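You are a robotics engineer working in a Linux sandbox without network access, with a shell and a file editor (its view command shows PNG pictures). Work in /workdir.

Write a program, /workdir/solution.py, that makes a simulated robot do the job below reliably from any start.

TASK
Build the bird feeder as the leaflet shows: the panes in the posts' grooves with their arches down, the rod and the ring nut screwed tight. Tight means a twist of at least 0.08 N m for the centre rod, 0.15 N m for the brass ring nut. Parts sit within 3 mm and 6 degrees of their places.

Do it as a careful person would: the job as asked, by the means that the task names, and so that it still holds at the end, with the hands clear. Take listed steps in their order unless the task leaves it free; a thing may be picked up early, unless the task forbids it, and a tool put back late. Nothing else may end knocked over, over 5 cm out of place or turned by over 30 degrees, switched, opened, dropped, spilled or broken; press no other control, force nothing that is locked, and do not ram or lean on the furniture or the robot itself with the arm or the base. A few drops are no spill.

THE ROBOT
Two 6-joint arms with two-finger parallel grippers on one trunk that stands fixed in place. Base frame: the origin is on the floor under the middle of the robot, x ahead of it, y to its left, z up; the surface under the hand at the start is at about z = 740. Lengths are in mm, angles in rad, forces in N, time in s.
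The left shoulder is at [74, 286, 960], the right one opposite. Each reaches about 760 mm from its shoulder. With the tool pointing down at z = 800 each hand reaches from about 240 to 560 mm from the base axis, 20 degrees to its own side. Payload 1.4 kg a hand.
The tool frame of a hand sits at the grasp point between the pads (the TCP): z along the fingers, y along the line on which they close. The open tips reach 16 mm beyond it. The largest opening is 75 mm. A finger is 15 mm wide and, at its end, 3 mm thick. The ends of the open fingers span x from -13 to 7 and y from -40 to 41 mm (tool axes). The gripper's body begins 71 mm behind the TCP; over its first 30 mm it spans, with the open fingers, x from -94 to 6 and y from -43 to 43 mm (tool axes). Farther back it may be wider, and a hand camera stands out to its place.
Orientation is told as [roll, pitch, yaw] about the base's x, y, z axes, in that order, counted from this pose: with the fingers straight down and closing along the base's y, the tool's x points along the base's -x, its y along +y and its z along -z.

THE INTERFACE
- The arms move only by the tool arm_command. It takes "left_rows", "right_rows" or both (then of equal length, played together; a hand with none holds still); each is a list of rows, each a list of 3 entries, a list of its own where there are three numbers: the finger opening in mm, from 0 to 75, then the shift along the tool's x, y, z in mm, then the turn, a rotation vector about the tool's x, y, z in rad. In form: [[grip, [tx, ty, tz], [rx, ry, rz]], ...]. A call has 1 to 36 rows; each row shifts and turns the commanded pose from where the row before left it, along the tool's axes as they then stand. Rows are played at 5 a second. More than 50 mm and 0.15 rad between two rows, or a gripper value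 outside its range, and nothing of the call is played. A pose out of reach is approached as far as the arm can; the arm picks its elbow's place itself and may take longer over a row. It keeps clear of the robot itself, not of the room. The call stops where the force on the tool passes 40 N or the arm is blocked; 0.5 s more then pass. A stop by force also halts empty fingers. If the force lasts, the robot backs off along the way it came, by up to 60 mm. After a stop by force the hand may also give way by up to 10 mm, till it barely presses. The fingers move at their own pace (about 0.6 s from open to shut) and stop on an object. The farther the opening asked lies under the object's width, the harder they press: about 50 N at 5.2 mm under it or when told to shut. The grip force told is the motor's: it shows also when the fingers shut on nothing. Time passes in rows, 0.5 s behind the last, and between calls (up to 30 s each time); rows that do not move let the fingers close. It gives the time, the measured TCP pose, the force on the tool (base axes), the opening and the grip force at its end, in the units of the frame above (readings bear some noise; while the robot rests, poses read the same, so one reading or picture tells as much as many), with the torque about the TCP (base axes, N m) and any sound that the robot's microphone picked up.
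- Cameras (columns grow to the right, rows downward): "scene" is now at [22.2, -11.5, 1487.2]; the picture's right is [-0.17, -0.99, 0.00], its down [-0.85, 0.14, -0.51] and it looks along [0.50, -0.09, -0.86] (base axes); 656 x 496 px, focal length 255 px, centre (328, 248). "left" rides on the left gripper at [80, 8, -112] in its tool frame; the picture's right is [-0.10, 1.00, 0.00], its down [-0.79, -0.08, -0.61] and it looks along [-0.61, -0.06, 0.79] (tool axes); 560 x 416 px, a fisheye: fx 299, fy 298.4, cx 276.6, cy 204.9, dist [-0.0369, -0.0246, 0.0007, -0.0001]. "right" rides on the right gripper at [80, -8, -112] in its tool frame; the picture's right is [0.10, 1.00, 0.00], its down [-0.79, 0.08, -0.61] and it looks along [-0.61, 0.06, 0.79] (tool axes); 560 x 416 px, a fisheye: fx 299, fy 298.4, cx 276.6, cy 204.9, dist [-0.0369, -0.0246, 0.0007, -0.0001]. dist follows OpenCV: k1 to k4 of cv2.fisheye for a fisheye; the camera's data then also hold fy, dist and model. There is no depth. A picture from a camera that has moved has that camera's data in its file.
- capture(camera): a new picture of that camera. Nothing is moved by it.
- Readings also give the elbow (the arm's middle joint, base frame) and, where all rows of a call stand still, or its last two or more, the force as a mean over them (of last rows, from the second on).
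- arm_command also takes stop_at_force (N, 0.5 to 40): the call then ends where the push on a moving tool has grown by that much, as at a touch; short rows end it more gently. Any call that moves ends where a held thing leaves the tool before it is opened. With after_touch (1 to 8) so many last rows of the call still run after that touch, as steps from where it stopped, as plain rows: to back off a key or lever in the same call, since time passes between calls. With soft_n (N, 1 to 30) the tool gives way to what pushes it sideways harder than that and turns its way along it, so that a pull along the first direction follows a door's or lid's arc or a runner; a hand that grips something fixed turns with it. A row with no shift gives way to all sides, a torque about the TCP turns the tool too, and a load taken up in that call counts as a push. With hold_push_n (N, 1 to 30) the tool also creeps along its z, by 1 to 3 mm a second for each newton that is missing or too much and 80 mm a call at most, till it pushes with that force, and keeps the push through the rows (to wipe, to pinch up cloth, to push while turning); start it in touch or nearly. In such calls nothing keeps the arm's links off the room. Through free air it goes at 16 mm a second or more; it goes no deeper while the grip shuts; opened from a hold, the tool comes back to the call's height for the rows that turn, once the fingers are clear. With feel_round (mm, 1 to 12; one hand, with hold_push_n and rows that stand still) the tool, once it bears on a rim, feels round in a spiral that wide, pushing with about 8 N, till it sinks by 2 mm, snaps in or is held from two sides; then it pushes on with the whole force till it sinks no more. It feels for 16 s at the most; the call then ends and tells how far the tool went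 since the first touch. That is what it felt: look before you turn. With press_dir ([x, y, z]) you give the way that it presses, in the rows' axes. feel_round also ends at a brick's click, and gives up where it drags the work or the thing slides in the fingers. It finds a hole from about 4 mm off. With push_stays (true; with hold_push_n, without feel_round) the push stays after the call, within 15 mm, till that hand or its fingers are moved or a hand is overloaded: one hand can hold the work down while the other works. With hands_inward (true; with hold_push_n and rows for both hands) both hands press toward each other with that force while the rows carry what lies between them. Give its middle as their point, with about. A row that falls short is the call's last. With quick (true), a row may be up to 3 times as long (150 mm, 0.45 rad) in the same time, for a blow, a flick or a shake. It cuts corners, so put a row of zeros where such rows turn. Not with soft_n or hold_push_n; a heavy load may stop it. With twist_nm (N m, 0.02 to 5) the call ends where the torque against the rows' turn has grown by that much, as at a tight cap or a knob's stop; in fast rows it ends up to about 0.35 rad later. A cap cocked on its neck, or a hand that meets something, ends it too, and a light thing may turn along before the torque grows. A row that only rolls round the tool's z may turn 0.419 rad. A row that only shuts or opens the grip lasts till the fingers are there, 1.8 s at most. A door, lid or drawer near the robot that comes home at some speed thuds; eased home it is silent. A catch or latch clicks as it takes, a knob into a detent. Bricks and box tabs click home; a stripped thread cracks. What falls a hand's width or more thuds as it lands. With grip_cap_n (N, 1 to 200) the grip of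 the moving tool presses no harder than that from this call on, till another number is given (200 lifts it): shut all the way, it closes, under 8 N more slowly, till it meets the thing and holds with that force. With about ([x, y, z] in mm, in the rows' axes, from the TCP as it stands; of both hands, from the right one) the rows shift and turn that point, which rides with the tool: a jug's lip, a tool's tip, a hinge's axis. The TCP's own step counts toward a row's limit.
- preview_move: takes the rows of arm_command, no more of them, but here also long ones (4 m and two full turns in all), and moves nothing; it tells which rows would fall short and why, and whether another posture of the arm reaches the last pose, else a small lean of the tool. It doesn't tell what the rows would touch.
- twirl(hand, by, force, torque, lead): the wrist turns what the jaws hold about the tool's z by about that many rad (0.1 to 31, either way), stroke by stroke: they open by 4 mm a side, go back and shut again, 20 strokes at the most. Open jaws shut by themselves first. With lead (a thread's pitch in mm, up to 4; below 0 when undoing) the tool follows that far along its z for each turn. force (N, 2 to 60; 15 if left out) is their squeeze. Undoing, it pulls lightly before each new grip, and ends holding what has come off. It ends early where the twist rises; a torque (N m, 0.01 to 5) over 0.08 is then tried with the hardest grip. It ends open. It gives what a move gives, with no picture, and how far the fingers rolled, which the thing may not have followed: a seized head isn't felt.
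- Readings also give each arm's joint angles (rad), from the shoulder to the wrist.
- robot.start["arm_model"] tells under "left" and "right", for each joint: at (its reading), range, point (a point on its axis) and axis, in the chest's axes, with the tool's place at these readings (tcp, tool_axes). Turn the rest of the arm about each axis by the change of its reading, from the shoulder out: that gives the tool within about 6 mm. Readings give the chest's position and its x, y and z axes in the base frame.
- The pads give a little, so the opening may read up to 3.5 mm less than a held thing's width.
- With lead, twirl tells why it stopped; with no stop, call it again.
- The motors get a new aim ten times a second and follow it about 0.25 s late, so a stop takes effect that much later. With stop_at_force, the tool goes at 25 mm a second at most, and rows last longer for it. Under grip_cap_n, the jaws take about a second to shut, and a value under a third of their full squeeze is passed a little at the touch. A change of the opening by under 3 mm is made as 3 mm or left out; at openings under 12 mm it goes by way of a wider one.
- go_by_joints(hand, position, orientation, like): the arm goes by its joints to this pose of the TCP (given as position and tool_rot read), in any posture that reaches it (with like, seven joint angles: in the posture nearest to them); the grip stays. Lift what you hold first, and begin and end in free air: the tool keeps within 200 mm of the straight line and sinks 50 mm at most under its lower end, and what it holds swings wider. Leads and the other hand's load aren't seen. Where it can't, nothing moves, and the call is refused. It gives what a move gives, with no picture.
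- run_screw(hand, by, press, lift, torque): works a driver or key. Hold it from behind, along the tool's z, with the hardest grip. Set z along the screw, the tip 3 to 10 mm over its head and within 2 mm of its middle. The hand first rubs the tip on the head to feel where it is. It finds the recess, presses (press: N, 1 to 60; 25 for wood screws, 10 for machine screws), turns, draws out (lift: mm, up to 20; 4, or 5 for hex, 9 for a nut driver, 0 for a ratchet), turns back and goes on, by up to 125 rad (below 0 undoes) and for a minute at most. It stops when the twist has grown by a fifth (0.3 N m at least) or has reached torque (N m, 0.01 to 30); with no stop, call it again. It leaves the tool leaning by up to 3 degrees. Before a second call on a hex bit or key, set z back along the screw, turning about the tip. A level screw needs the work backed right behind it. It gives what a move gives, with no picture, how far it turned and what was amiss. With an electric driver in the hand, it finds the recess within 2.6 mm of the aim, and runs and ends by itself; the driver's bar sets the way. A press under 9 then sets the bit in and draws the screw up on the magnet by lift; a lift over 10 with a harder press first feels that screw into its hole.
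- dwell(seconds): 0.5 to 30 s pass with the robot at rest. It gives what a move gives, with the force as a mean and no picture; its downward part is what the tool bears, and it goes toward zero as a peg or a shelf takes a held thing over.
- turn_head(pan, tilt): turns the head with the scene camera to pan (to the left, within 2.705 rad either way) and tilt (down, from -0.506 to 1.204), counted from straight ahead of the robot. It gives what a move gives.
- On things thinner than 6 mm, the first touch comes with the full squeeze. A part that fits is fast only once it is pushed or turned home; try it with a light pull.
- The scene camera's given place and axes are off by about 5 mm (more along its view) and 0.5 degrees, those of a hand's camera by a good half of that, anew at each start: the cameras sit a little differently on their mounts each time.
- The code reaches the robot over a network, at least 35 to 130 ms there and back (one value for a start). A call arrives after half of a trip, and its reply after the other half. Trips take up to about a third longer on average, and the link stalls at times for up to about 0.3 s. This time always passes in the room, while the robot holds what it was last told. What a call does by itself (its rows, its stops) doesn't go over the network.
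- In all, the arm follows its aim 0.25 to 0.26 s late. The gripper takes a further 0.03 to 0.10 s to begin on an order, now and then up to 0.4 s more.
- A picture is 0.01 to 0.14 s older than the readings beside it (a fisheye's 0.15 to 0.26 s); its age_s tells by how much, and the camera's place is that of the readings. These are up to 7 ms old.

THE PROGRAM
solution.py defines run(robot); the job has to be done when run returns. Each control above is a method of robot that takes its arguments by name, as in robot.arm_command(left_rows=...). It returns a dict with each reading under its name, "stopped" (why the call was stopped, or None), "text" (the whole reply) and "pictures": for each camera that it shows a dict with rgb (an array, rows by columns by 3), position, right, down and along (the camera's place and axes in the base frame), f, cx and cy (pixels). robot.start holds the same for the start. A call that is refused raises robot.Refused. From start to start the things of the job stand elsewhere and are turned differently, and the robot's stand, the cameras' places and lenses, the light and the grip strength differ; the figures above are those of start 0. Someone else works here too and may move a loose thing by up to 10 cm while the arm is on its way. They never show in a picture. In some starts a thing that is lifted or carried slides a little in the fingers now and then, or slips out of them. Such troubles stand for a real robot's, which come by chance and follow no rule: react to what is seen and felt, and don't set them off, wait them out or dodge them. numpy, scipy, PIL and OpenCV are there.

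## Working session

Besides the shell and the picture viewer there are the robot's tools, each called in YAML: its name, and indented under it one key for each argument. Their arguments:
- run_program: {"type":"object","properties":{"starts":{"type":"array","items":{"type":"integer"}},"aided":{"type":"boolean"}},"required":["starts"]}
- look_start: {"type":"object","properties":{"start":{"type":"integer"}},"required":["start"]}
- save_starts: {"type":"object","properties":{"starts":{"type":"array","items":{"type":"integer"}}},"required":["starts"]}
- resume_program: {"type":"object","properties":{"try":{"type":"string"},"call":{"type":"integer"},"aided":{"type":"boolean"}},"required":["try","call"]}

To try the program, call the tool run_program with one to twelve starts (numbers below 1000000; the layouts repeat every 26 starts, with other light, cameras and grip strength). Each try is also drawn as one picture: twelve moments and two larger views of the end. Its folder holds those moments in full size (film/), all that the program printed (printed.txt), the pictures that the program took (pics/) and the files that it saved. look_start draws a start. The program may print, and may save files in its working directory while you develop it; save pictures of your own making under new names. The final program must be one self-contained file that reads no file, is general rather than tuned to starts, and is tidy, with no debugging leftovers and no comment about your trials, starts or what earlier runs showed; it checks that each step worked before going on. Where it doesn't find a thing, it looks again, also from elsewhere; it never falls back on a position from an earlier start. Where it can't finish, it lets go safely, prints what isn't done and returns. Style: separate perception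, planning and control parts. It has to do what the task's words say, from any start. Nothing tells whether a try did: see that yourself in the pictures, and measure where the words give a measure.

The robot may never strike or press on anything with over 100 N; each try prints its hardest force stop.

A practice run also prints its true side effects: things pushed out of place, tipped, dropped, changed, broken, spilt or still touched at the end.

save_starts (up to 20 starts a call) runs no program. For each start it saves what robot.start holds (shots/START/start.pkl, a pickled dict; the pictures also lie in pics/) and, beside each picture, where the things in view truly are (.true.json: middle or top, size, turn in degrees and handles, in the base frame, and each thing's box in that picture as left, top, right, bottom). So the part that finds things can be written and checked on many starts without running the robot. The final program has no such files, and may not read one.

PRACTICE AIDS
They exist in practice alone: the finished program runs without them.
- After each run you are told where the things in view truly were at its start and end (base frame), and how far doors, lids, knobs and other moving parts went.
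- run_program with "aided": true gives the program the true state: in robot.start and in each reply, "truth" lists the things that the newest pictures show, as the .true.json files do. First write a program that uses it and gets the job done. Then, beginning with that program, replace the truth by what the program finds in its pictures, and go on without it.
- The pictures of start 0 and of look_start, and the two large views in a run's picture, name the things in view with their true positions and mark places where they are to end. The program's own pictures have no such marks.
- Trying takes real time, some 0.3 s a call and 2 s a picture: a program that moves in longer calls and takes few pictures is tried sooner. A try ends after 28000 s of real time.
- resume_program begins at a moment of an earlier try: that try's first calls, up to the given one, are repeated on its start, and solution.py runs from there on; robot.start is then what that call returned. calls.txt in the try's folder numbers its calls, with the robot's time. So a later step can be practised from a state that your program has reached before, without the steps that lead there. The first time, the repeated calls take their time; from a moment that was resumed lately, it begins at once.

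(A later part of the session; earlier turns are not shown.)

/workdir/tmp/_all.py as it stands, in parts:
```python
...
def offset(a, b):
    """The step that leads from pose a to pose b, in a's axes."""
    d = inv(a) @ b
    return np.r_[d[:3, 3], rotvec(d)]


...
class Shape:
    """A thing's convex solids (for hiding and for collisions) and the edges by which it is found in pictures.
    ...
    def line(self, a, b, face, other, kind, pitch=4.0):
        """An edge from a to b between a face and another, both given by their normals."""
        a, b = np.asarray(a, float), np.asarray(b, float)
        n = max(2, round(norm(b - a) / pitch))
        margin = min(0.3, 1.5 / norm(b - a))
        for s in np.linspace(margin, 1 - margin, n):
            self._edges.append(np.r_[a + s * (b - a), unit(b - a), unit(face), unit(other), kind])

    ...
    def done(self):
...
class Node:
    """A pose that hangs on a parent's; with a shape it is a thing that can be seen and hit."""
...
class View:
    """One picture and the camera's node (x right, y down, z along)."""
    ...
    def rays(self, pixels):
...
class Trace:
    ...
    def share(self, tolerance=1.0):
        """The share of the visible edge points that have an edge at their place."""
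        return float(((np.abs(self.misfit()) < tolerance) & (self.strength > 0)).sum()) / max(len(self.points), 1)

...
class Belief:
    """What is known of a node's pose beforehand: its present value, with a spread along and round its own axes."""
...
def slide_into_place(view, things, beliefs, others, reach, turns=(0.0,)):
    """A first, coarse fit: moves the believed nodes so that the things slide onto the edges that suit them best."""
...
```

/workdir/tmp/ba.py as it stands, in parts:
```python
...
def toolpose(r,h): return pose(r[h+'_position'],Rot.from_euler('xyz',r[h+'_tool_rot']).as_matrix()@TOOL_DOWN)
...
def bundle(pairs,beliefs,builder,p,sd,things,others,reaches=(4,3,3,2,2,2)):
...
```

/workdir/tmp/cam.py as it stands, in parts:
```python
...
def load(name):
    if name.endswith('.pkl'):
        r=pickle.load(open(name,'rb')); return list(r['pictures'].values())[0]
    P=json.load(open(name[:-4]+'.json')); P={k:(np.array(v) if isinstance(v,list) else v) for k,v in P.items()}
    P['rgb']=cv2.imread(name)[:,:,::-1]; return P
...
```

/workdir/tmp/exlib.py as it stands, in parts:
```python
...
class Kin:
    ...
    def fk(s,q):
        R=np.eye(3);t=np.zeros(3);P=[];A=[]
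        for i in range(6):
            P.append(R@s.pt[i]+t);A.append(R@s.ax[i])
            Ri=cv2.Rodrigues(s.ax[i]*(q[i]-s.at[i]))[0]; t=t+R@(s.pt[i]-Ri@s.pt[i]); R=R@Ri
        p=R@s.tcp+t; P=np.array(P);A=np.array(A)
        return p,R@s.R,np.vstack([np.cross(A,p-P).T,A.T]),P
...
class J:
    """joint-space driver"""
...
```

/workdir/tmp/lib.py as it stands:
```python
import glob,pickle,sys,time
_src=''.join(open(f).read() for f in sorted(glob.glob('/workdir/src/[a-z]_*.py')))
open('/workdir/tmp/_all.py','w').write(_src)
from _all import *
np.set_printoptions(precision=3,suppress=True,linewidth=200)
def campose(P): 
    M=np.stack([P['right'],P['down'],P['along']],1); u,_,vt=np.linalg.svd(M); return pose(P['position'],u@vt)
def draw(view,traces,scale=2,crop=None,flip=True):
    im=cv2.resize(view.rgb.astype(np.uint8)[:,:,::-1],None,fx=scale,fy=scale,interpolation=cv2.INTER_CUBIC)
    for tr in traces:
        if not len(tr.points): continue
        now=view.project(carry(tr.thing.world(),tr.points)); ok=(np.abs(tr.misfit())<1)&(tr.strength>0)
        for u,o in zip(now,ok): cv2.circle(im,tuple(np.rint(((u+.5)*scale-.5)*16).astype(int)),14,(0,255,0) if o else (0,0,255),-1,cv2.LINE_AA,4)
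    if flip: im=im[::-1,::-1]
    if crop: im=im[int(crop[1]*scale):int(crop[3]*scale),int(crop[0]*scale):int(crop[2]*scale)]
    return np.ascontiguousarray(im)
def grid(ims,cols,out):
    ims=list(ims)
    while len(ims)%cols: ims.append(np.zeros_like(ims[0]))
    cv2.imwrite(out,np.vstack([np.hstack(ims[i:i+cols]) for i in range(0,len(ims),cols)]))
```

```bash
cd /workdir/tmp && cat > an13.py <<'E'
from lib import *
from exlib import Kin
import json
for s in (0,5):
  S=pickle.load(open(f'../shots/{s}/start.pkl','rb'))
  for h in ('left','right'):
    K=Kin(S,h); q=np.array([0,0,0,0,0,0.]); p,R,J,P=K.fk(q)
    if s==0 or h=='right': print(h,'\n',np.c_[P,J[3:].T,K.rng],'\ntcp',p,'\n',R)
for s in range(20):
    S=pickle.load(open(f'../shots/{s}/start.pkl','rb'))
    T=json.load(open(f'../shots/{s}/pics/000_scene.true.json'))
    T=T if isinstance(T,list) else T.get('things',T)
    d={}
    for t in T: d.setdefault(t['name'].split()[-1],[]).append((*[int(c) for c in t['centre'][:2]],int(t.get('yaw',0))) if 'centre' in t else t)
    print(s,'base',d.get('base'),'pane',max(d.get('pane',[()]))[:2],'post',max(d.get('post',[()]))[:2],'cone',d.get('cone'),'cup',d.get('cup'),'fr',d.get('frame'),'perch',d.get('perch'))
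E
python an13.py
```

```text
left 
 [[  60.     300.1    919.       0.       0.      -1.      -2.583    3.019]
 [  80.014  300.115  959.9      0.       1.       0.      -1.536    2.059]
 [  80.     300.035 1223.924    0.       1.      -0.       0.035    3.054]
 [  20.027  300.111 1468.872    0.       1.      -0.      -1.536    1.536]
 [ -19.518  300.084 1542.841   -1.       0.      -0.       0.035    3.107]
 [  20.003  264.751 1542.837    0.       1.      -0.      -2.059    2.059]] 
tcp [  63.942  133.697 1542.851] 
 [[ 1. -0. -0.]
 [-0.  0. -1.]
 [ 0.  1.  0.]]
right 
 [[  60.    -299.9    919.       0.       0.       1.      -2.583    3.019]
 [  80.006 -299.852  959.9      0.       1.       0.      -1.536    2.059]
 [  80.041 -299.889 1223.872    0.       1.       0.       0.035    3.054]
 [  20.055 -299.817 1468.835    0.       1.       0.      -1.536    1.536]
 [ -19.478 -299.836 1542.808    1.      -0.       0.       0.035    3.107]
 [  20.09  -264.516 1542.871    0.       1.       0.      -2.059    2.059]] 
tcp [  64.108 -133.614 1542.935] 
 [[ 1.  0.  0.]
 [-0.  0.  1.]
 [ 0. -1.  0.]]
right 
 [[  60.1   -300.     919.2      0.       0.       1.      -2.583    3.019]
 [  80.106 -299.94   960.1      0.       1.       0.      -1.536    2.059]
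 [  80.058 -299.968 1224.116    0.       1.      -0.       0.035    3.054]
 [  20.128 -299.981 1469.197    0.       1.       0.      -1.536    1.536]
 [ -19.37  -300.021 1543.138    1.       0.      -0.       0.035    3.107]
 [  20.207 -264.648 1543.129   -0.       1.      -0.      -2.059    2.059]] 
tcp [  64.201 -133.697 1543.134] 
 [[ 1. -0.  0.]
 [-0. -0.  1.]
 [-0. -1. -0.]]
0 base [(517, 55, -100)] pane (534, -364) post (554, -266) cone [(285, -484, 143)] cup [(692, 36, -84)] fr [(324, 230, 100)] perch [(686, -289, 102), (231, -294, 18), (690, -180, 140), (294, -57, -169)]
1 base [(413, 183, 0)] pane (534, -264) post (554, -166) cone [(665, -224, -14)] cup [(676, 174, -79)] fr [(354, 378, 70)] perch [(305, -29, -133), (671, -7, 70), (657, 110, -16), (344, -161, 71)]
2 base [(487, 2, -91)] pane (534, -414) post (554, -316) cone [(320, -343, -18)] cup [(545, 277, 27)] fr [(382, 213, -77)] perch [(616, -105, 73), (238, -95, 102), (688, -294, -94), (338, -56, -82)]
3 base [(515, -60, 9)] pane (534, -464) post (554, -366) cone [(713, -344, -32)] cup [(306, 28, -57)] fr [(362, 142, -74)] perch [(742, -83, -70), (277, -530, 161), (723, -208, 167), (227, -237, 178)]
4 base [(490, -56, -90)] pane (534, -464) post (554, -366) cone [(732, -456, 72)] cup [(608, 212, -39)] fr [(388, 156, -79)] perch [(243, -334, 130), (747, -164, 95), (678, -127, -41), (333, -150, -60)]
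5 base [(506, 40, -90)] pane (534, -364) post (554, -266) cone [(590, -469, 40)] cup [(476, 295, 99)] fr [(327, 256, -28)] perch [(679, 44, -109), (292, -356, -36), (687, -278, -50), (277, -140, 4)]
6 base [(493, 31, 154)] pane (534, -364) post (554, -266) cone [(626, -489, 82)] cup [(437, 302, -110)] fr [(252, 158, -23)] perch [(722, -244, 14), (290, -347, -143), (229, -143, 143), (724, -169, -125)]
7 base [(490, 44, -90)] pane (534, -364) post (554, -266) cone [(241, -275, -125)] cup [(573, 201, 94)] fr [(261, 129, 28)] perch [(317, -37, 83), (657, -119, -2), (471, -300, -180), (660, -388, 20)]
8 base [(431, -68, -174)] pane (534, -464) post (554, -366) cone [(316, -578, 11)] cup [(570, 254, 99)] fr [(463, 133, -75)] perch [(421, -262, -90), (324, -437, 32), (650, -188, 35), (342, -283, 105)]
9 base [(407, 35, 90)] pane (584, -364) post (604, -266) cone [(319, -409, -35)] cup [(303, 197, -11)] fr [(495, 256, -90)] perch [(344, -193, -179), (348, -295, -137), (619, 34, -93), (732, -122, -43)]
10 base [(539, -44, 85)] pane (534, -464) post (554, -366) cone [(677, -559, 52)] cup [(292, 105, 62)] fr [(459, 163, -86)] perch [(625, -439, -16), (797, -257, -93), (246, -319, -132), (292, -500, -87)]
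11 base [(462, 135, 89)] pane (534, -264) post (554, -166) cone [(310, -275, -149)] cup [(582, 399, -151)] fr [(366, 375, -31)] perch [(325, -97, 138), (506, -397, 122), (307, 180, -71), (691, -139, 9)]
12 base [(540, 94, -90)] pane (584, -314) post (604, -216) cone [(306, -241, 171)] cup [(728, 76, 73)] fr [(544, 310, -93)] perch [(369, -128, -101), (663, 96, 85), (556, -112, -90), (751, -92, 122)]
13 base [(435, 44, -12)] pane (534, -364) post (554, -266) cone [(564, -513, 20)] cup [(561, 263, -164)] fr [(366, 250, -71)] perch [(276, -143, -95), (653, -231, -143), (652, -26, 121), (658, -392, -49)]
14 base [(502, 91, -91)] pane (534, -314) post (554, -216) cone [(351, -448, -67)] cup [(315, 99, 122)] fr [(276, 286, 119)] perch [(737, -221, -76), (683, -365, 99), (563, -110, -68), (219, -343, 135)]
15 base [(362, 118, 176)] pane (534, -314) post (554, -216) cone [(583, -448, -180)] cup [(531, 144, 99)] fr [(507, 346, 16)] perch [(261, -230, 132), (463, -112, -90), (640, -65, -42), (619, -363, -2)]
16 base [(415, 93, 99)] pane (534, -314) post (554, -216) cone [(563, -501, -2)] cup [(554, 322, 132)] fr [(399, 350, 147)] perch [(627, -402, 10), (281, -266, -150), (237, -16, -75), (618, -33, 77)]
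17 base [(400, 90, -13)] pane (534, -314) post (554, -216) cone [(559, -425, -74)] cup [(354, 260, 56)] fr [(481, 306, -89)] perch [(268, -379, 134), (667, -165, 121), (669, 4, 36), (321, -118, -61)]
18 base [(475, 43, -93)] pane (534, -364) post (554, -266) cone [(287, -416, 90)] cup [(542, 218, -76)] fr [(402, 257, -82)] perch [(656, -317, 58), (225, -237, 127), (704, 35, -44), (685, -152, -43)]
19 base [(495, -11, -91)] pane (534, -414) post (554, -316) cone [(296, -425, 66)] cup [(648, 6, -49)] fr [(421, 226, -116)] perch [(688, -473, 31), (659, -302, -23), (304, 2, -124), (669, -127, 115)]
```

```bash
cd /workdir/tmp && cat > an14.py <<'E'
from lib import *
D=pickle.load(open('../runs/006_start1/log.pkl','rb')); E=pickle.load(open('../runs/007_start18/log.pkl','rb'))
for X_ in (D,E): print([(i,l['tag'],l['hand']) for i,l in enumerate(X_['log']) if l['kind']=='pic'])
def im(l,s=1,crop=None):
    a=np.ascontiguousarray(l['pic']['rgb'][::-1,::-1,::-1]); a=(255*(a/255.)**0.6).astype(np.uint8)
    if crop: a=a[crop[1]:crop[3],crop[0]:crop[2]]
    return cv2.resize(a,None,fx=s,fy=s,interpolation=cv2.INTER_CUBIC)
L=[l for l in E['log'] if l['kind']=='pic' and l['hand']!='scene']
grid([im(l) for l in L]+[im(l) for l in D['log'] if l['kind']=='pic' and l['tag'].startswith('grip')][:4],3,'a.png')
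grid([im(l,2,(80,0,480,280)) for l in D['log'] if l['kind']=='pic' and l['tag'].startswith('fing') and l['hand']=='left'],2,'b.png')
E
python an14.py
```

```text
[(97, 'fing75', 'left'), (99, 'fing75', 'right'), (101, 'fing50', 'left'), (103, 'fing50', 'right'), (105, 'fing25', 'left'), (107, 'fing25', 'right'), (109, 'fing0', 'left'), (111, 'fing0', 'right'), (116, 'grip0', 'left'), (118, 'grip0.8', 'left'), (120, 'grip1.57', 'left'), (122, 'grip-0.8', 'left'), (123, 'grip-1.57', 'left'), (124, '', 'scene')]
[(99, 'ho', 'left'), (100, 'ho', 'right'), (101, 'ho', 'scene'), (103, 'ho', 'left'), (104, 'ho', 'right'), (105, 'ho', 'scene'), (110, 'grip0', 'left'), (112, 'grip0.8', 'left'), (114, 'grip1.57', 'left'), (116, 'grip0', 'left')]
```

View /workdir/tmp/a.png

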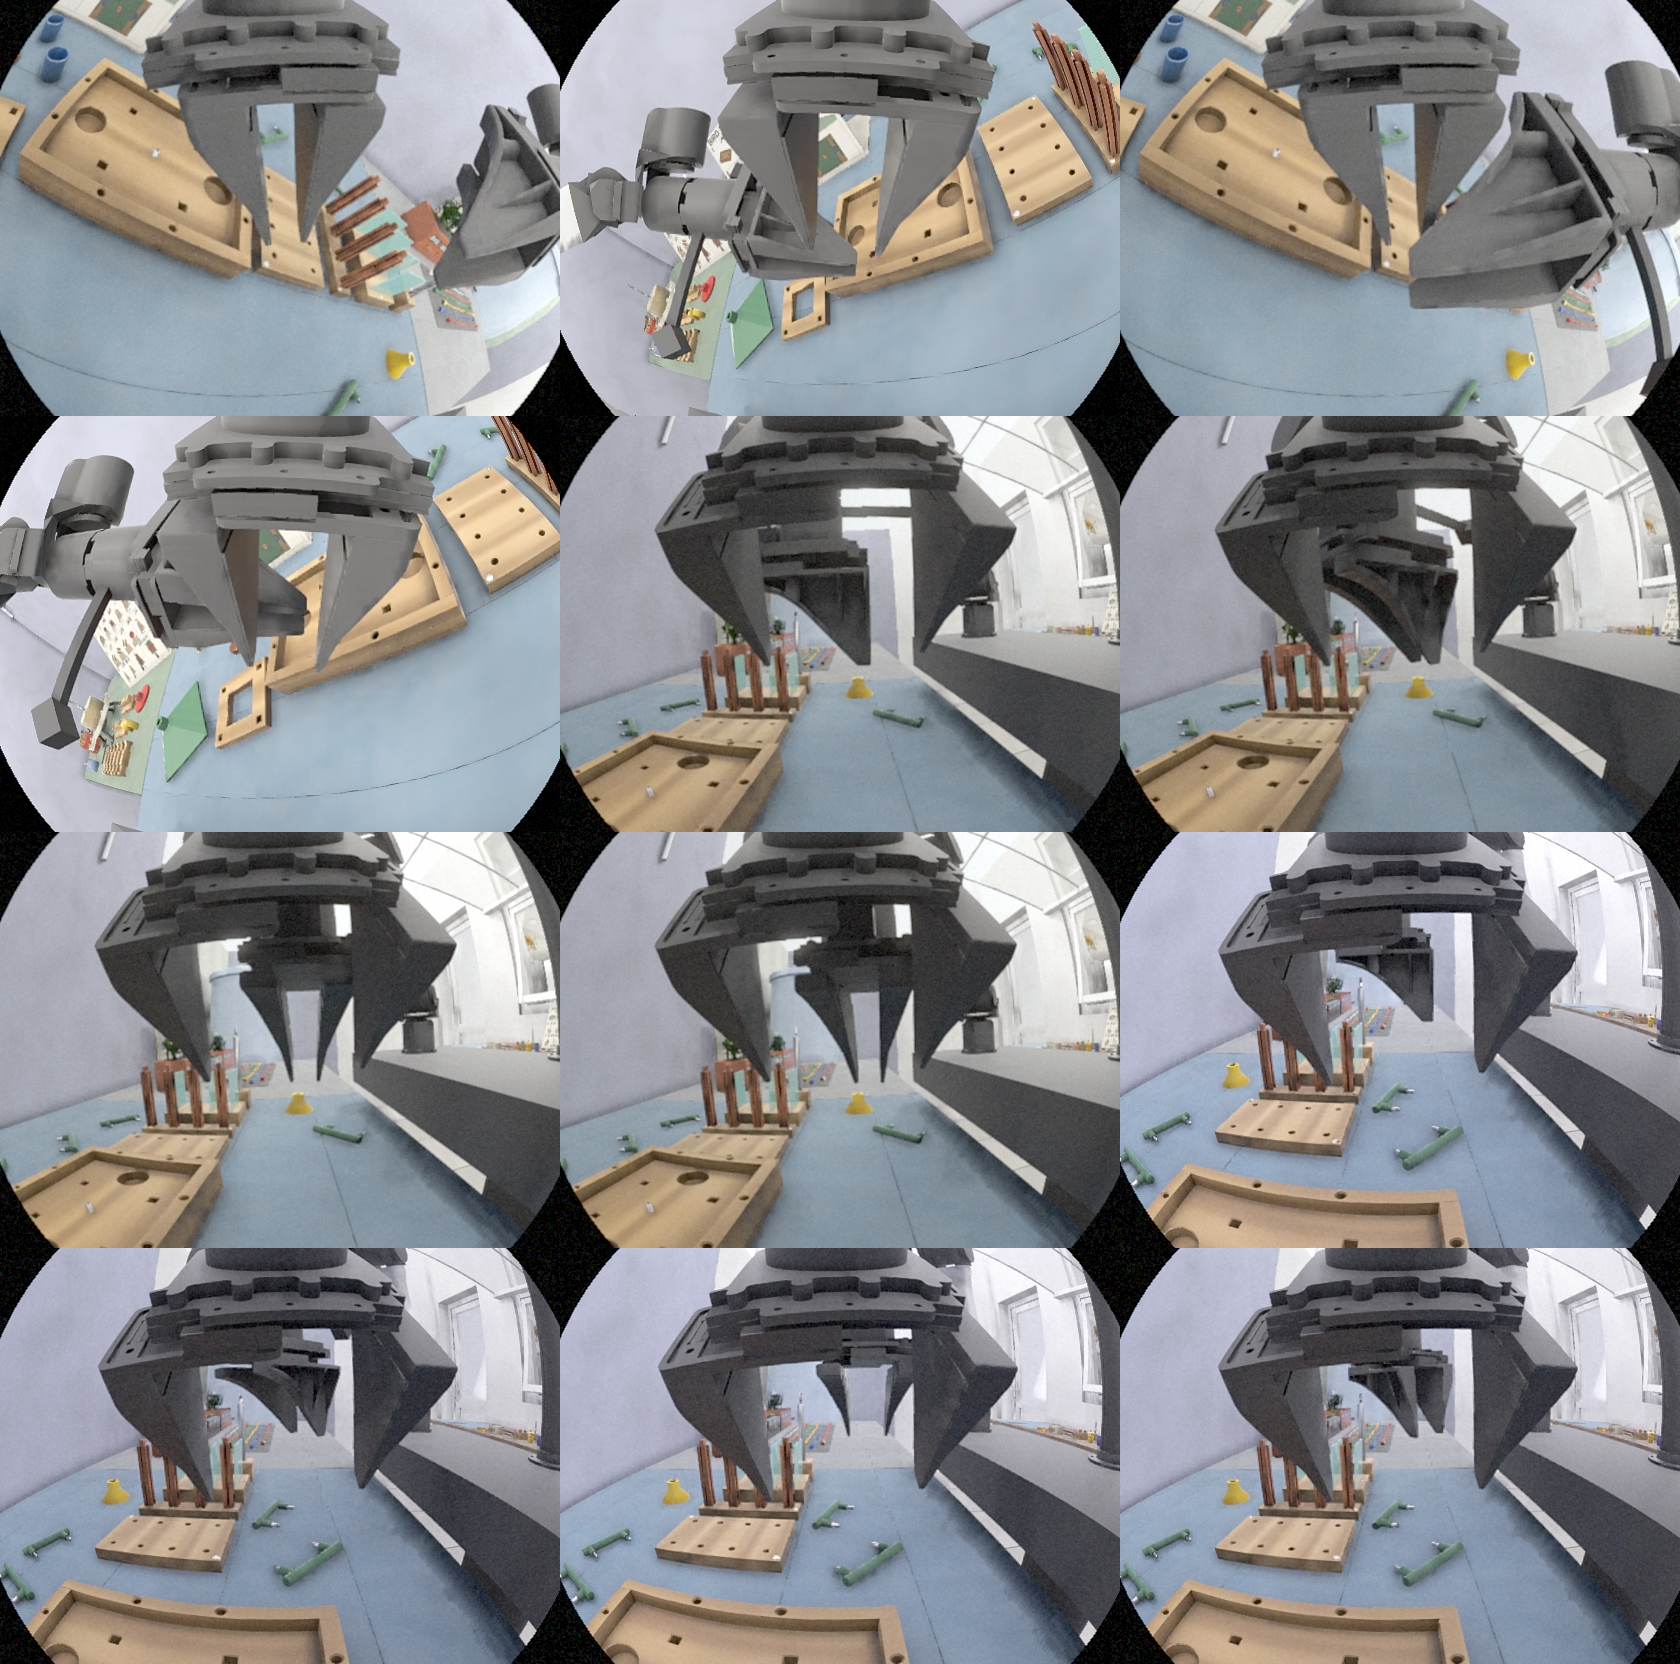

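View /workdir/tmp/b.png

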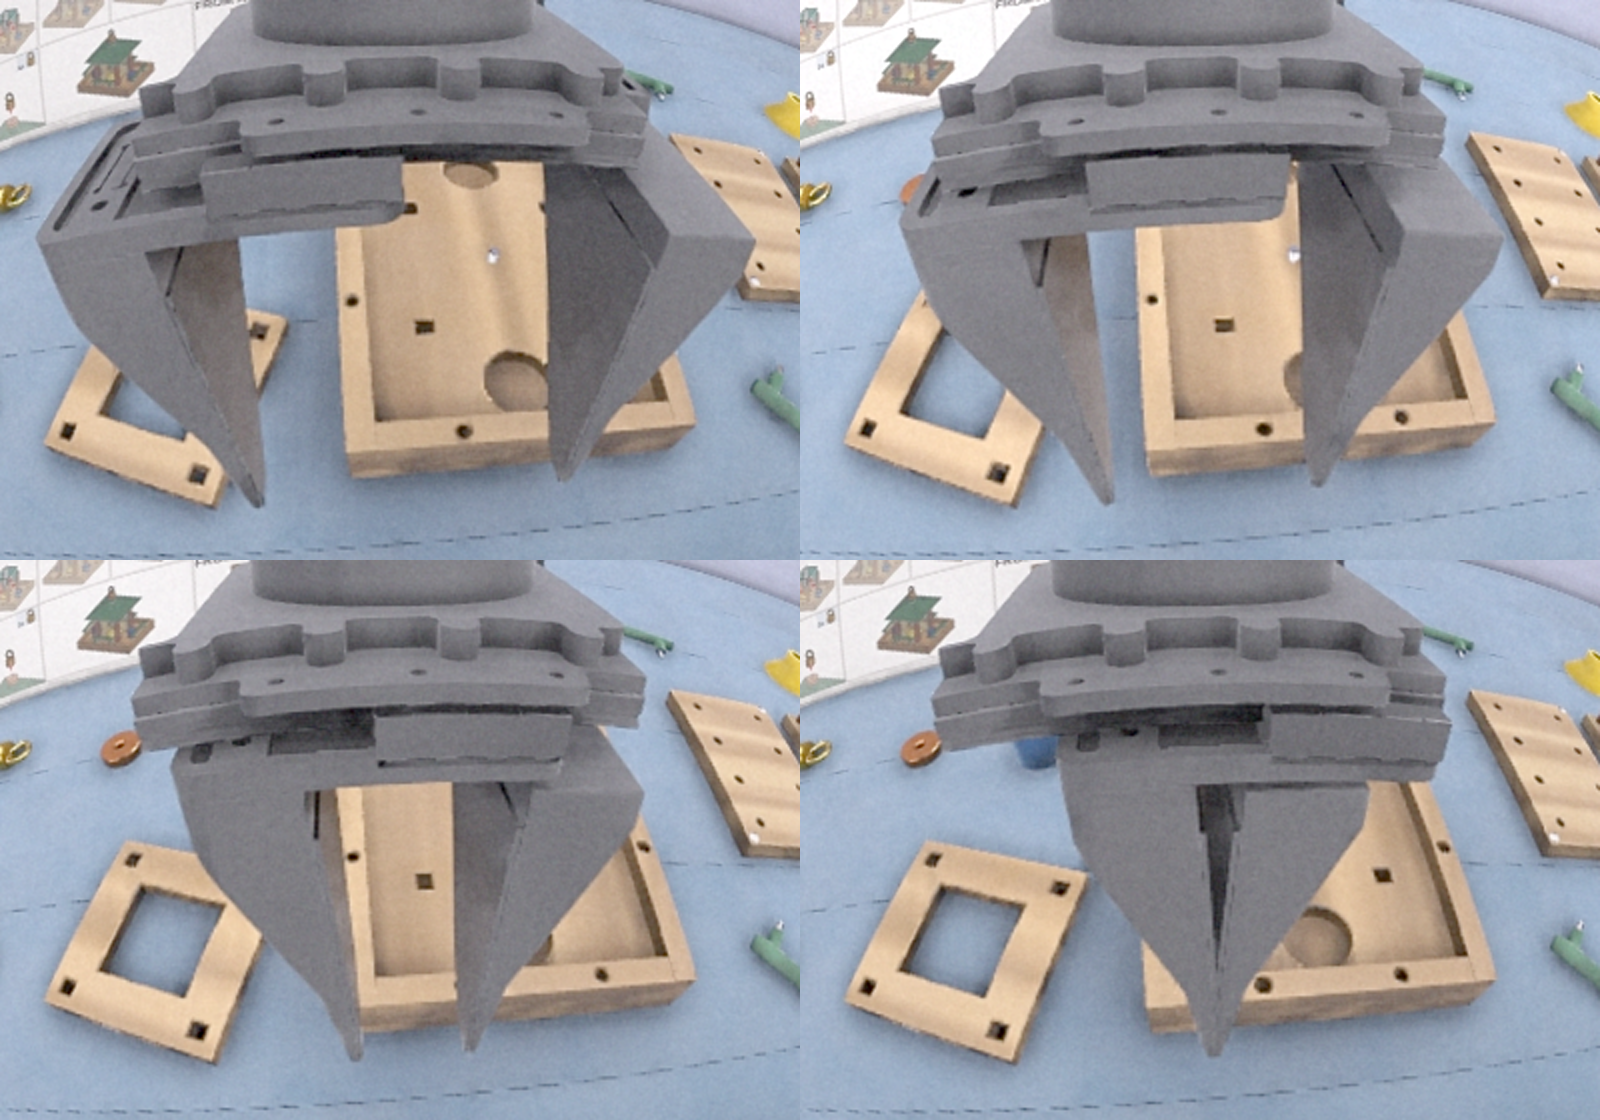

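```bash
cd /workdir/tmp && cat > zoom.py <<'E'
import cv2,numpy as np
def z(n,cx,cy,w,size=420):
    a=cv2.imread(f'../runs/004_start1/{n}.png')[::-1,::-1]
    M=np.array([[size/w,0,size/2-cx*size/w],[0,size/w,size/2-cy*size/w]])
    a=cv2.warpAffine(np.ascontiguousarray(a),M,(size,size),flags=cv2.INTER_CUBIC); return (255*(a/255.)**0.75).astype(np.uint8)
L=[z('nut0',255,295,110),z('washer',108,247,80),z('washer',265,305,90),z('cup',270,312,100),z('roof1',260,345,130),z('cone',285,350,110),z('cone',125,380,90),z('perch1',290,365,130),z('post0',300,325,180),z('post1',295,330,150),z('pane0',435,290,260),z('pane2',300,320,240)]
cv2.imwrite('a.png',np.vstack([np.hstack(L[i:i+4]) for i in range(0,12,4)]))
E
python zoom.py
```

```text
(no output)
```

View /workdir/tmp/a.png

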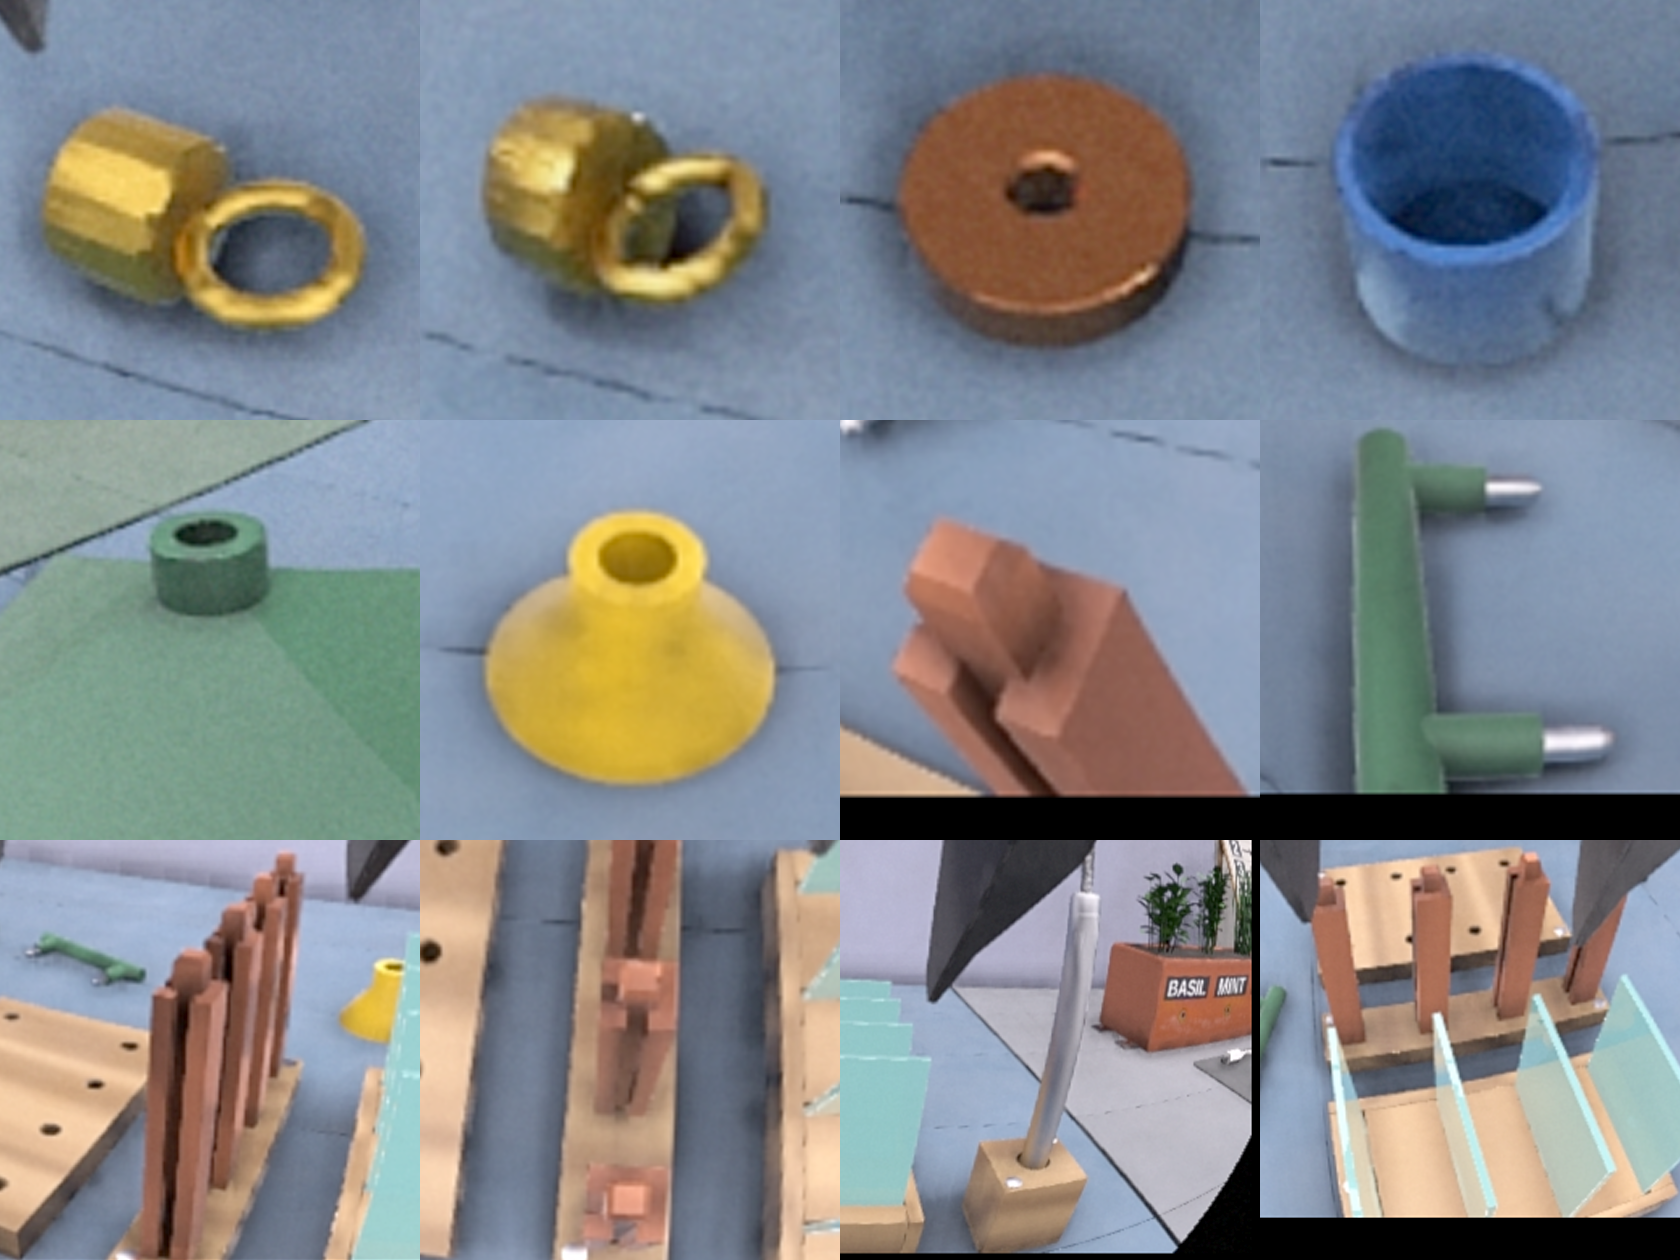

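```bash
cd /workdir/tmp && timeout 500 python an9.py 2>&1 | cut -c1-220
```

```text
off [ 15.6  10.3 -20.5  53.6  12.3 -27.3] sag [ 0.  -0.   3.1  0.5  0.6 -0. ] dir [-1.6  0.1  0.4  0.2  0.   0.1] 
  play [ 0.   0.  -0.   0.2  2.4 -0. ] mount [ 3.  -0.3  2.1] [-0.1 -2.4  0.5] base [10.7  3.1 -0.2] [ 2.7 -8.8 -1.3]
off [ 1.2 -3.3 -4.1 33.3 16.9  6.4] sag [0.  0.6 1.  3.3 0.8 0.2] dir [-1.4 -0.2 -0.4 -0.3  0.7 -0.2] 
  play [ 0.  -0.  -0.   0.6  1.1  0.2] mount [ 2.2 -2.1  0.4] [-2.4 -7.2  1.1] base [ 4.6 -0.4 -0.3] [-4.6 -6.9  0.1]
off [  2.6   9.4  -6.8 -10.8  28.1  22.4] sag [ 0.   0.6  0.8 -0.1  0.7  0.1] dir [-1.7  0.  -0.  -0.3 -1.  -0.7] 
  play [ 0.   0.  -0.   0.3  1.4  0.1] mount [-1.8  3.1 -0.1] [ 0.3  0.8 -1.8] base [-3.5 -1.3  0.3] [ -2.3 -13.4  -0.2]
off [  2.9  17.9  11.4  42.6 -15.6   9.7] sag [ 0.  -0.8 -1.8 -3.5  0.9  0.1] dir [-1.6  0.1  0.6  0.4  0.3 -0.3] 
  play [ 0.   0.   0.  -0.5  1.4  0.1] mount [-1.4  0.6  3.7] [-2.9  2.2 -0.2] base [ 8.  -3.  -0.4] [ -2.8 -10.9   0.2]
off [ 9.2  0.6  2.3 18.2 42.2 23.4] sag [ 0.   0.8  1.2  5.2 -0.4 -0.1] dir [-0.8 -0.2 -0.3 -0.6 -0.6 -0.2] 
  play [ 0.   0.   0.   1.5  1.6 -0.1] mount [3.3 0.7 1.7] [-4.2 -2.1 -0.7] base [ 5.9 -0.2  0. ] [  3.8 -16.6  -0.7]
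off [ -0.8   9.1 -16.4  -3.3 -10.8 -49.5] sag [ 0.   1.1  3.   1.   0.3 -0.1] dir [-1.7  0.1  0.6 -0.  -0.1  0.3] 
  play [ 0.   0.  -0.  -0.   1.5 -0.1] mount [0.4 0.4 2.1] [ 0.4  0.8 -0.8] base [ 1.1 -0.6  1.8] [ -6.1 -18.8  -0.1]
(-3734, array([0.4, 0.4, 0.4]), array([0.1, 0.1, 0.1]))
dz 3 (-3708, array([0.42, 0.43, 0.4 ]), array([0.102, 0.101, 0.086]))
dz 5 (-3723, array([0.42, 0.43, 0.4 ]), array([0.102, 0.101, 0.086]))
dz 7 (-3732, array([0.42, 0.43, 0.4 ]), array([0.102, 0.101, 0.086]))
dz 11 (-3729, array([0.42, 0.43, 0.4 ]), array([0.102, 0.102, 0.086]))
sag 0 (-3726, array([0.43, 0.43, 0.42]), array([0.102, 0.104, 0.087]))
sag 0.001 (-3733, array([0.42, 0.43, 0.41]), array([0.102, 0.103, 0.087]))
sag 0.01 (-3709, array([0.42, 0.43, 0.4 ]), array([0.102, 0.1  , 0.086]))
dr 0 (-3519, array([0.53, 0.55, 0.43]), array([0.104, 0.103, 0.098]))
dr 0.002 (-3702, array([0.42, 0.43, 0.4 ]), array([0.102, 0.102, 0.086]))
play 0 (-3698, array([0.43, 0.44, 0.4 ]), array([0.108, 0.105, 0.088]))
play 0.003 (-3754, array([0.42, 0.43, 0.4 ]), array([0.099, 0.1  , 0.084]))
gain 0 (-3761, array([0.42, 0.43, 0.41]), array([0.103, 0.103, 0.088]))
gain 0.015 (-3683, array([0.42, 0.43, 0.4 ]), array([0.102, 0.101, 0.086]))
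lt 0 (-3732, array([0.43, 0.43, 0.42]), array([0.103, 0.102, 0.087]))
lt 0.5 (-3737, array([0.42, 0.43, 0.41]), array([0.102, 0.102, 0.086]))
lt 2 (-3713, array([0.42, 0.43, 0.4 ]), array([0.102, 0.101, 0.086]))
lr 0 (-3724, array([0.45, 0.47, 0.4 ]), array([0.104, 0.101, 0.09 ]))
lr 0.008 (-3690, array([0.41, 0.42, 0.4 ]), array([0.102, 0.102, 0.085]))
bt 0.7 (-3465, array([0.44, 0.47, 0.41]), array([0.105, 0.105, 0.089]))
bt 4 (-3770, array([0.42, 0.42, 0.4 ]), array([0.102, 0.101, 0.086]))
br 0.003 (-3679, array([0.43, 0.44, 0.41]), array([0.102, 0.103, 0.089]))
br 0.02 (-3726, array([0.42, 0.43, 0.4 ]), array([0.102, 0.101, 0.086]))
wp 0.25 (-3407, array([0.4 , 0.41, 0.38]), array([0.106, 0.106, 0.088]))
wp 0.5 (-3829, array([0.44, 0.45, 0.43]), array([0.099, 0.099, 0.085]))
wr 0.001 (-3380, array([0.44, 0.44, 0.42]), array([0.096, 0.096, 0.082]))
wr 0.002 (-3788, array([0.41, 0.42, 0.39]), array([0.107, 0.106, 0.089]))
```

```bash
cd /workdir/tmp && python - <<'E'
import json,collections
c=collections.Counter()
for s in range(20):
    T=json.load(open(f'../shots/{s}/pics/000_scene.true.json'))
    T=T if isinstance(T,list) else T.get('things',T)
    if s==0:
        seen=set()
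        for t in T:
            if t['name'] not in seen: print(t); seen.add(t['name'])
    for t in T:
        if any(k in t['name'] for k in('post','pane')): c[(t['name'],t.get('yaw'),t['centre'][2],t.get('tilt'))]+=1
        elif 'perch' in t['name']: c[(t['name'],t['centre'][2],t.get('tilt'))]+=1
        else: c[(t['name'],t['centre'][2],t.get('tilt'),tuple(t['size']))]+=1
for k in sorted(c,key=str): print(k,c[k])
E
python - <<'E'
import cv2,numpy as np
ims=[cv2.imread(f'/workdir/shots/{s}/pics/000_scene.png')[90:400,40:600] for s in (3,7,8,9,10,11,12,14,19)]
cv2.imwrite('/workdir/tmp/a.png',np.vstack([np.hstack(ims[i:i+3]) for i in range(0,9,3)]))
E
```

```text
{'name': 'feeder base', 'centre': [517.0, 55.0, 759.0], 'size': [240.0, 180.0, 39.0], 'yaw': -100.0, 'tilt': 0, 'foot_top_z': [740.0, 779.0], 'box': [247, 212, 320, 263]}
{'name': 'seed cone', 'centre': [285.0, -484.0, 759.0], 'size': [62.0, 62.0, 38.0], 'yaw': 143.0, 'tilt': 0, 'foot_top_z': [740.0, 778.0], 'box': [451, 268, 471, 287]}
{'name': 'grooved post', 'centre': [416.0, -266.0, 806.0], 'size': [16.0, 16.0, 120.0], 'yaw': 90.0, 'tilt': 0, 'foot_top_z': [746.0, 866.0], 'box': [381, 229, 394, 251]}
{'name': 'feeder pane', 'centre': [414.0, -364.0, 793.0], 'size': [80.0, 3.0, 98.0], 'yaw': -90.0, 'tilt': 2, 'foot_top_z': [744.0, 842.0], 'box': [402, 229, 433, 246]}
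{'name': 'green perch', 'centre': [686.0, -289.0, 745.0], 'size': [100.0, 12.0, 37.0], 'yaw': 102.0, 'tilt': 88, 'foot_top_z': [739.0, 752.0], 'box': [356, 183, 381, 197]}
{'name': 'top frame', 'centre': [324.0, 230.0, 746.0], 'size': [116.0, 116.0, 12.0], 'yaw': 100.0, 'tilt': 0, 'foot_top_z': [740.0, 752.0], 'box': [208, 277, 254, 326]}
{'name': 'blue water cup', 'centre': [692.0, 36.0, 757.0], 'size': [36.0, 36.0, 34.0], 'yaw': -84.0, 'tilt': 0, 'foot_top_z': [740.0, 774.0]}
('blue water cup', 757.0, 0, (36.0, 36.0, 34.0)) 20
('feeder base', 759.0, 0, (240.0, 180.0, 39.0)) 20
('feeder pane', -90.0, 793.0, 2) 80
('green perch', 745.0, 88) 75
('green perch', 752.0, 57) 1
('green perch', 762.0, 5) 1
('green perch', 764.0, 0) 3
('grooved post', 90.0, 806.0, 0) 80
('seed cone', 759.0, 0, (62.0, 62.0, 38.0)) 20
('top frame', 746.0, 0, (116.0, 116.0, 12.0)) 20
```

View /workdir/tmp/a.png

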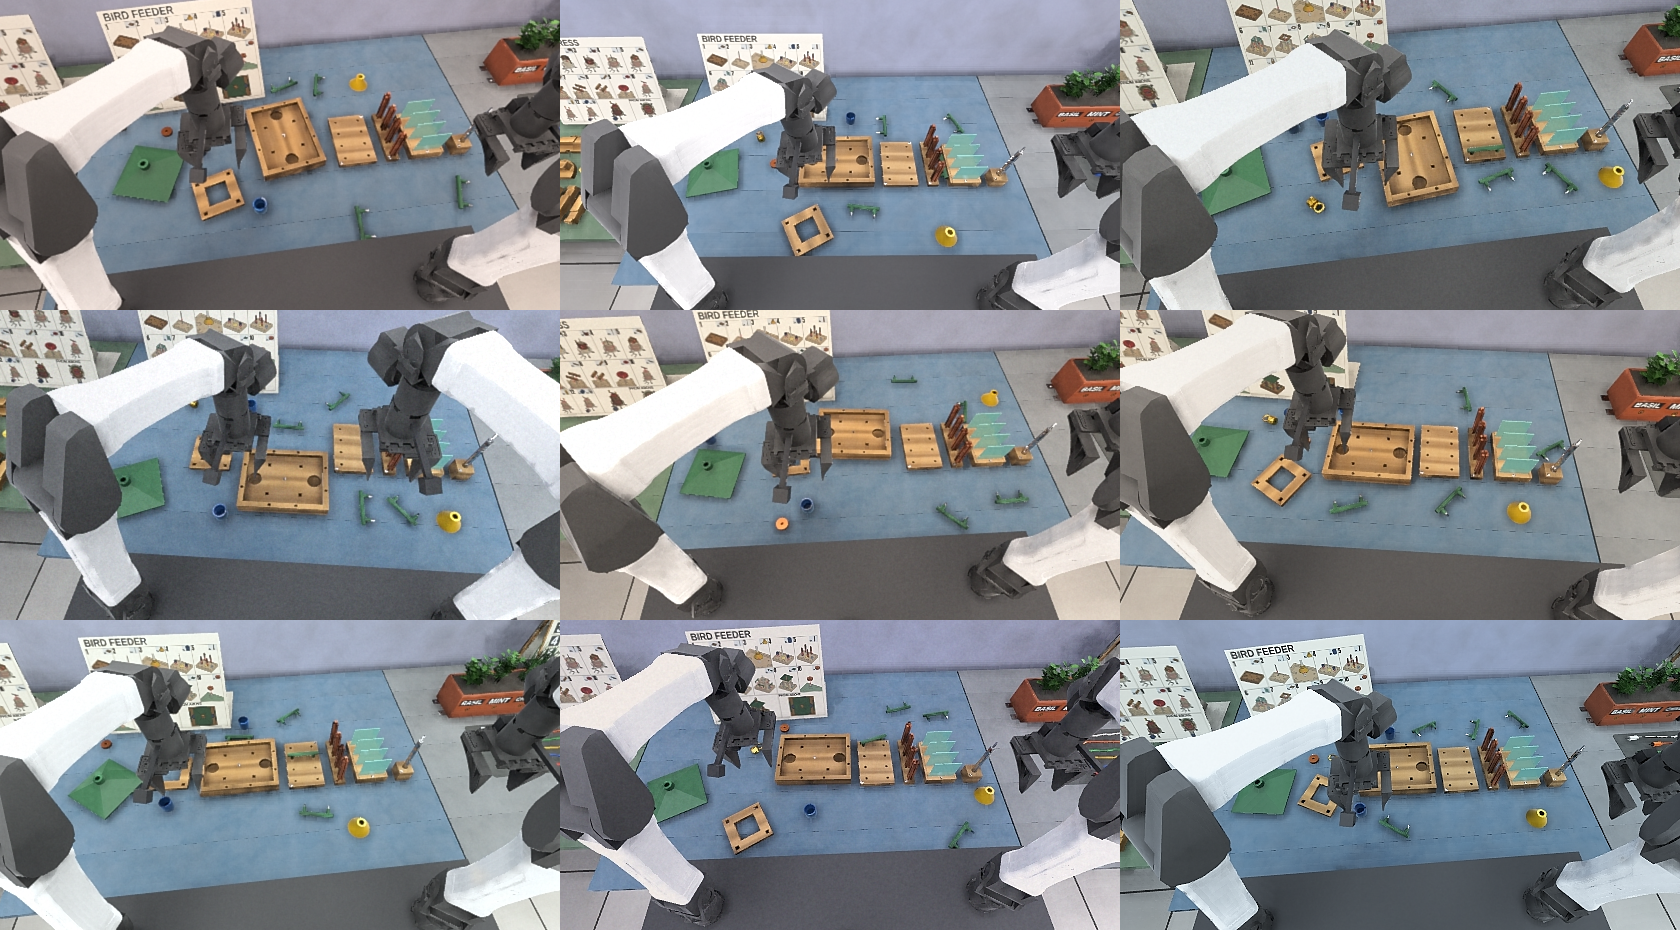

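```bash
cd /workdir
cd tmp && cat > an15.py <<'E'
from ba import *
D=pickle.load(open('../runs/006_start1/log.pkl','rb'))
for l in D['log']:
    if l['kind']=='pic' and l['tag']=='fing75':
        h=l['hand']; m=inv(toolpose(l['r'],h))@campose(l['pic']); print(h,m,l['r'][h+'_finger_gap'])
        if h=='left':
            v=View(l['pic'],Node(m))
            def back(u,w,axis,val):
                px=np.array([559,415.])-(np.array([u,w])/2+[80,0]); r=v.rays(px); e=v.eye(); return (e+r*(val-e[axis])/r[axis]).round(1)
            for n,u,w in [('tipL',252,505),('kL',215,445),('k2L',80,330),('topL',38,240),('tipR',567,478),('kR',600,415),('k2R',725,295),('topR',755,240),('topRin',668,236),('inL',147,252),('rackbot',400,220),('racktop',400,158),('rail',245,140),('railend',135,165),('railend2',642,140)]: print(n,back(u,w,0,7))
            for n,u,w,s in [('tipL',264,500,1),('b1L',250,360,1),('b2L',240,240,1),('tipR',556,475,-1),('b1R',548,330,-1),('b2R',545,170,-1)]: print(n,back(u,w,1,s*37.5))
E
python an15.py
```

```text
left [[  -0.097   -0.786   -0.61    80.333]
 [   0.995   -0.078   -0.058    7.784]
 [  -0.003   -0.613    0.79  -110.517]
 [   0.       0.       0.       1.   ]] 74.9
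tipL [ 7.  38.3 13.4]
kL [  7.   40.8 -12.2]
k2L [  7.   57.5 -48.4]
topL [  7.   57.8 -68.5]
tipR [  7.  -40.   13.4]
kR [  7.  -42.  -11.9]
k2R [  7.  -60.5 -46.7]
topR [  7.  -62.3 -60.3]
topRin [  7.  -43.  -59.8]
inL [  7.   39.9 -62.1]
rackbot [  7.    1.4 -62.9]
racktop [  7.    1.4 -73.3]
rail [  7.   21.7 -78.3]
railend [  7.   37.8 -77.3]
railend2 [  7.  -33.7 -77.3]
tipL [-0.2 37.5 23.3]
b1L [-26.6  37.5  -2.4]
b2L [-46.   37.5 -26.8]
tipR [  5.5 -37.5  13.9]
b1R [-21.3 -37.5 -10.8]
b2R [-42.2 -37.5 -44.7]
right [[   0.099   -0.786   -0.611   80.216]
 [   0.995    0.077    0.062   -7.888]
 [  -0.002   -0.614    0.789 -111.415]
 [   0.       0.       0.       1.   ]] 74.9
```

```bash
cd /workdir/tmp && cat > an16.py <<'E'
from ba import *
def finger(s,p):
    f=Shape('dark'); xf=p['xf']
    outer=[(xf,s*p['yt'],p['zt']),(xf,s*p['y1'],p['z1']),(xf,s*p['y2'],p['z2']),(xf,s*p['y3'],-59)]
    back=[(p['xb0'],0,p['zt']),(p['xb1'],s*p['yb'],-10),(p['xb2'],s*p['yb']*2,-35)]
    for a,b in zip(outer,outer[1:]): f.line(a,b,X,s*Y+0.2*Z,SKIN,3.1)
    for a,b in zip(back,back[1:]): f.line(a,b,-s*Y,-X+Z,SKIN,3.1)
    f.box((0,0,-60),(1,s*1,-59))
    return f.done()
p=dict(xf=7,yt=2.5,zt=16,y1=4.5,z1=-12,y2=21.5,z2=-47.5,y3=23,xb0=-4,xb1=-26,xb2=-44,yb=0.4)
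data=[]
for s in range(20):
    S=pickle.load(open(f'../shots/{s}/start.pkl','rb'))
    for h in('left','right'): data.append((h,[(S['pictures'][h],S)]))
D=pickle.load(open('../runs/006_start1/log.pkl','rb'))
for h in('left','right'): data.append((h,[(l['pic'],l['r']) for l in D['log'] if l['kind']=='pic' and l['hand']==h and l['tag'] in('fing75','fing50','fing25')]))
# mirror trick: one shape, two nodes
def B(p,gap=75):
    f=Shape('dark')
    for s in(1,-1):
        g=finger(s,p); e=g.edges.copy(); e[:,1]+=s*gap/2; f._edges+=list(e)
    f.box((0,0,-160),(1,1,-159)); return f.done()
S0=B(p); pairs=[];bel=[];things=[]
for h,L in data:
    P,r=L[0]; cam=Node(inv(toolpose(r,h))@campose(P)); v=View(P,cam); t=Node(np.eye(4),None,S0); b=[Belief(cam,[2.5]*3+[.004]*3)]
    slide_into_place(v,[t],b,[],12); tr,_=fit([(v,t)],b,[],(6,4,3))
    pairs.append((v,t)); bel+=b; things.append(t)
trs=bundle(pairs,bel,B,p,dict(yt=2,y1=2,z1=4,y2=2,z2=4,y3=2,xb0=4,xb1=4,xb2=4,zt=0,xf=0,yb=0),things,lambda v:[],(4,3,3,2,2,2,2))
print(np.round([t.share() for t in trs],2))
e=np.array([offset(b.mean,b.node.t) for b in bel]); print(e.mean(0),e.std(0))
for k in(0,1): print(np.mean([b.node.t[:3,3] for b in bel[k::2]],0),np.std([b.node.t[:3,3] for b in bel[k::2]],0),np.mean([b.mean[:3,3] for b in bel[k::2]],0),np.std([b.mean[:3,3] for b in bel[k::2]],0))
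print(np.sqrt(np.diag(bel[0].covariance)))
for v,_ in pairs[:4]: v.rgb=255*(v.rgb/255)**.6
grid([draw(pairs[i][0],[trs[i]],2,(80,60,490,280)) for i in range(4)],2,'a.png')
E
python an16.py
```

```text
yt=1.2±0.12, y1=6.71±0.09, z1=-14.49±0.41, y2=22.16±0.12, z2=-51.61±0.38, y3=22.3±0.12, xb0=-4.54±0.33, xb1=-26.38±0.29, xb2=-43.41±0.26 rms 0.32
[0.89 0.84 0.84 0.89 0.87 0.87 0.86 0.84 0.92 0.86 0.9  0.85 0.9  0.43 0.85 0.87 0.9  0.92 0.91 0.78 0.88 0.84 0.9  0.89 0.86 0.87 0.93 0.89 0.86 0.88 0.9  0.88 0.88 0.87 0.89 0.87 0.87 0.87 0.86
 0.89 0.82 0.9 ]
[-0.05   0.771 -0.713  0.     0.001  0.   ] [1.48  2.091 2.537 0.002 0.002 0.003]
[  79.957    8.053 -112.82 ] [2.749 1.441 1.611] [  80.095    7.865 -110.973] [0.449 0.527 0.193]
[  79.78    -8.171 -111.678] [2.341 1.296 1.908] [  80.037   -7.892 -111.451] [0.409 0.347 0.489]
[0.554 0.346 0.234 0.003 0.003 0.002]
```

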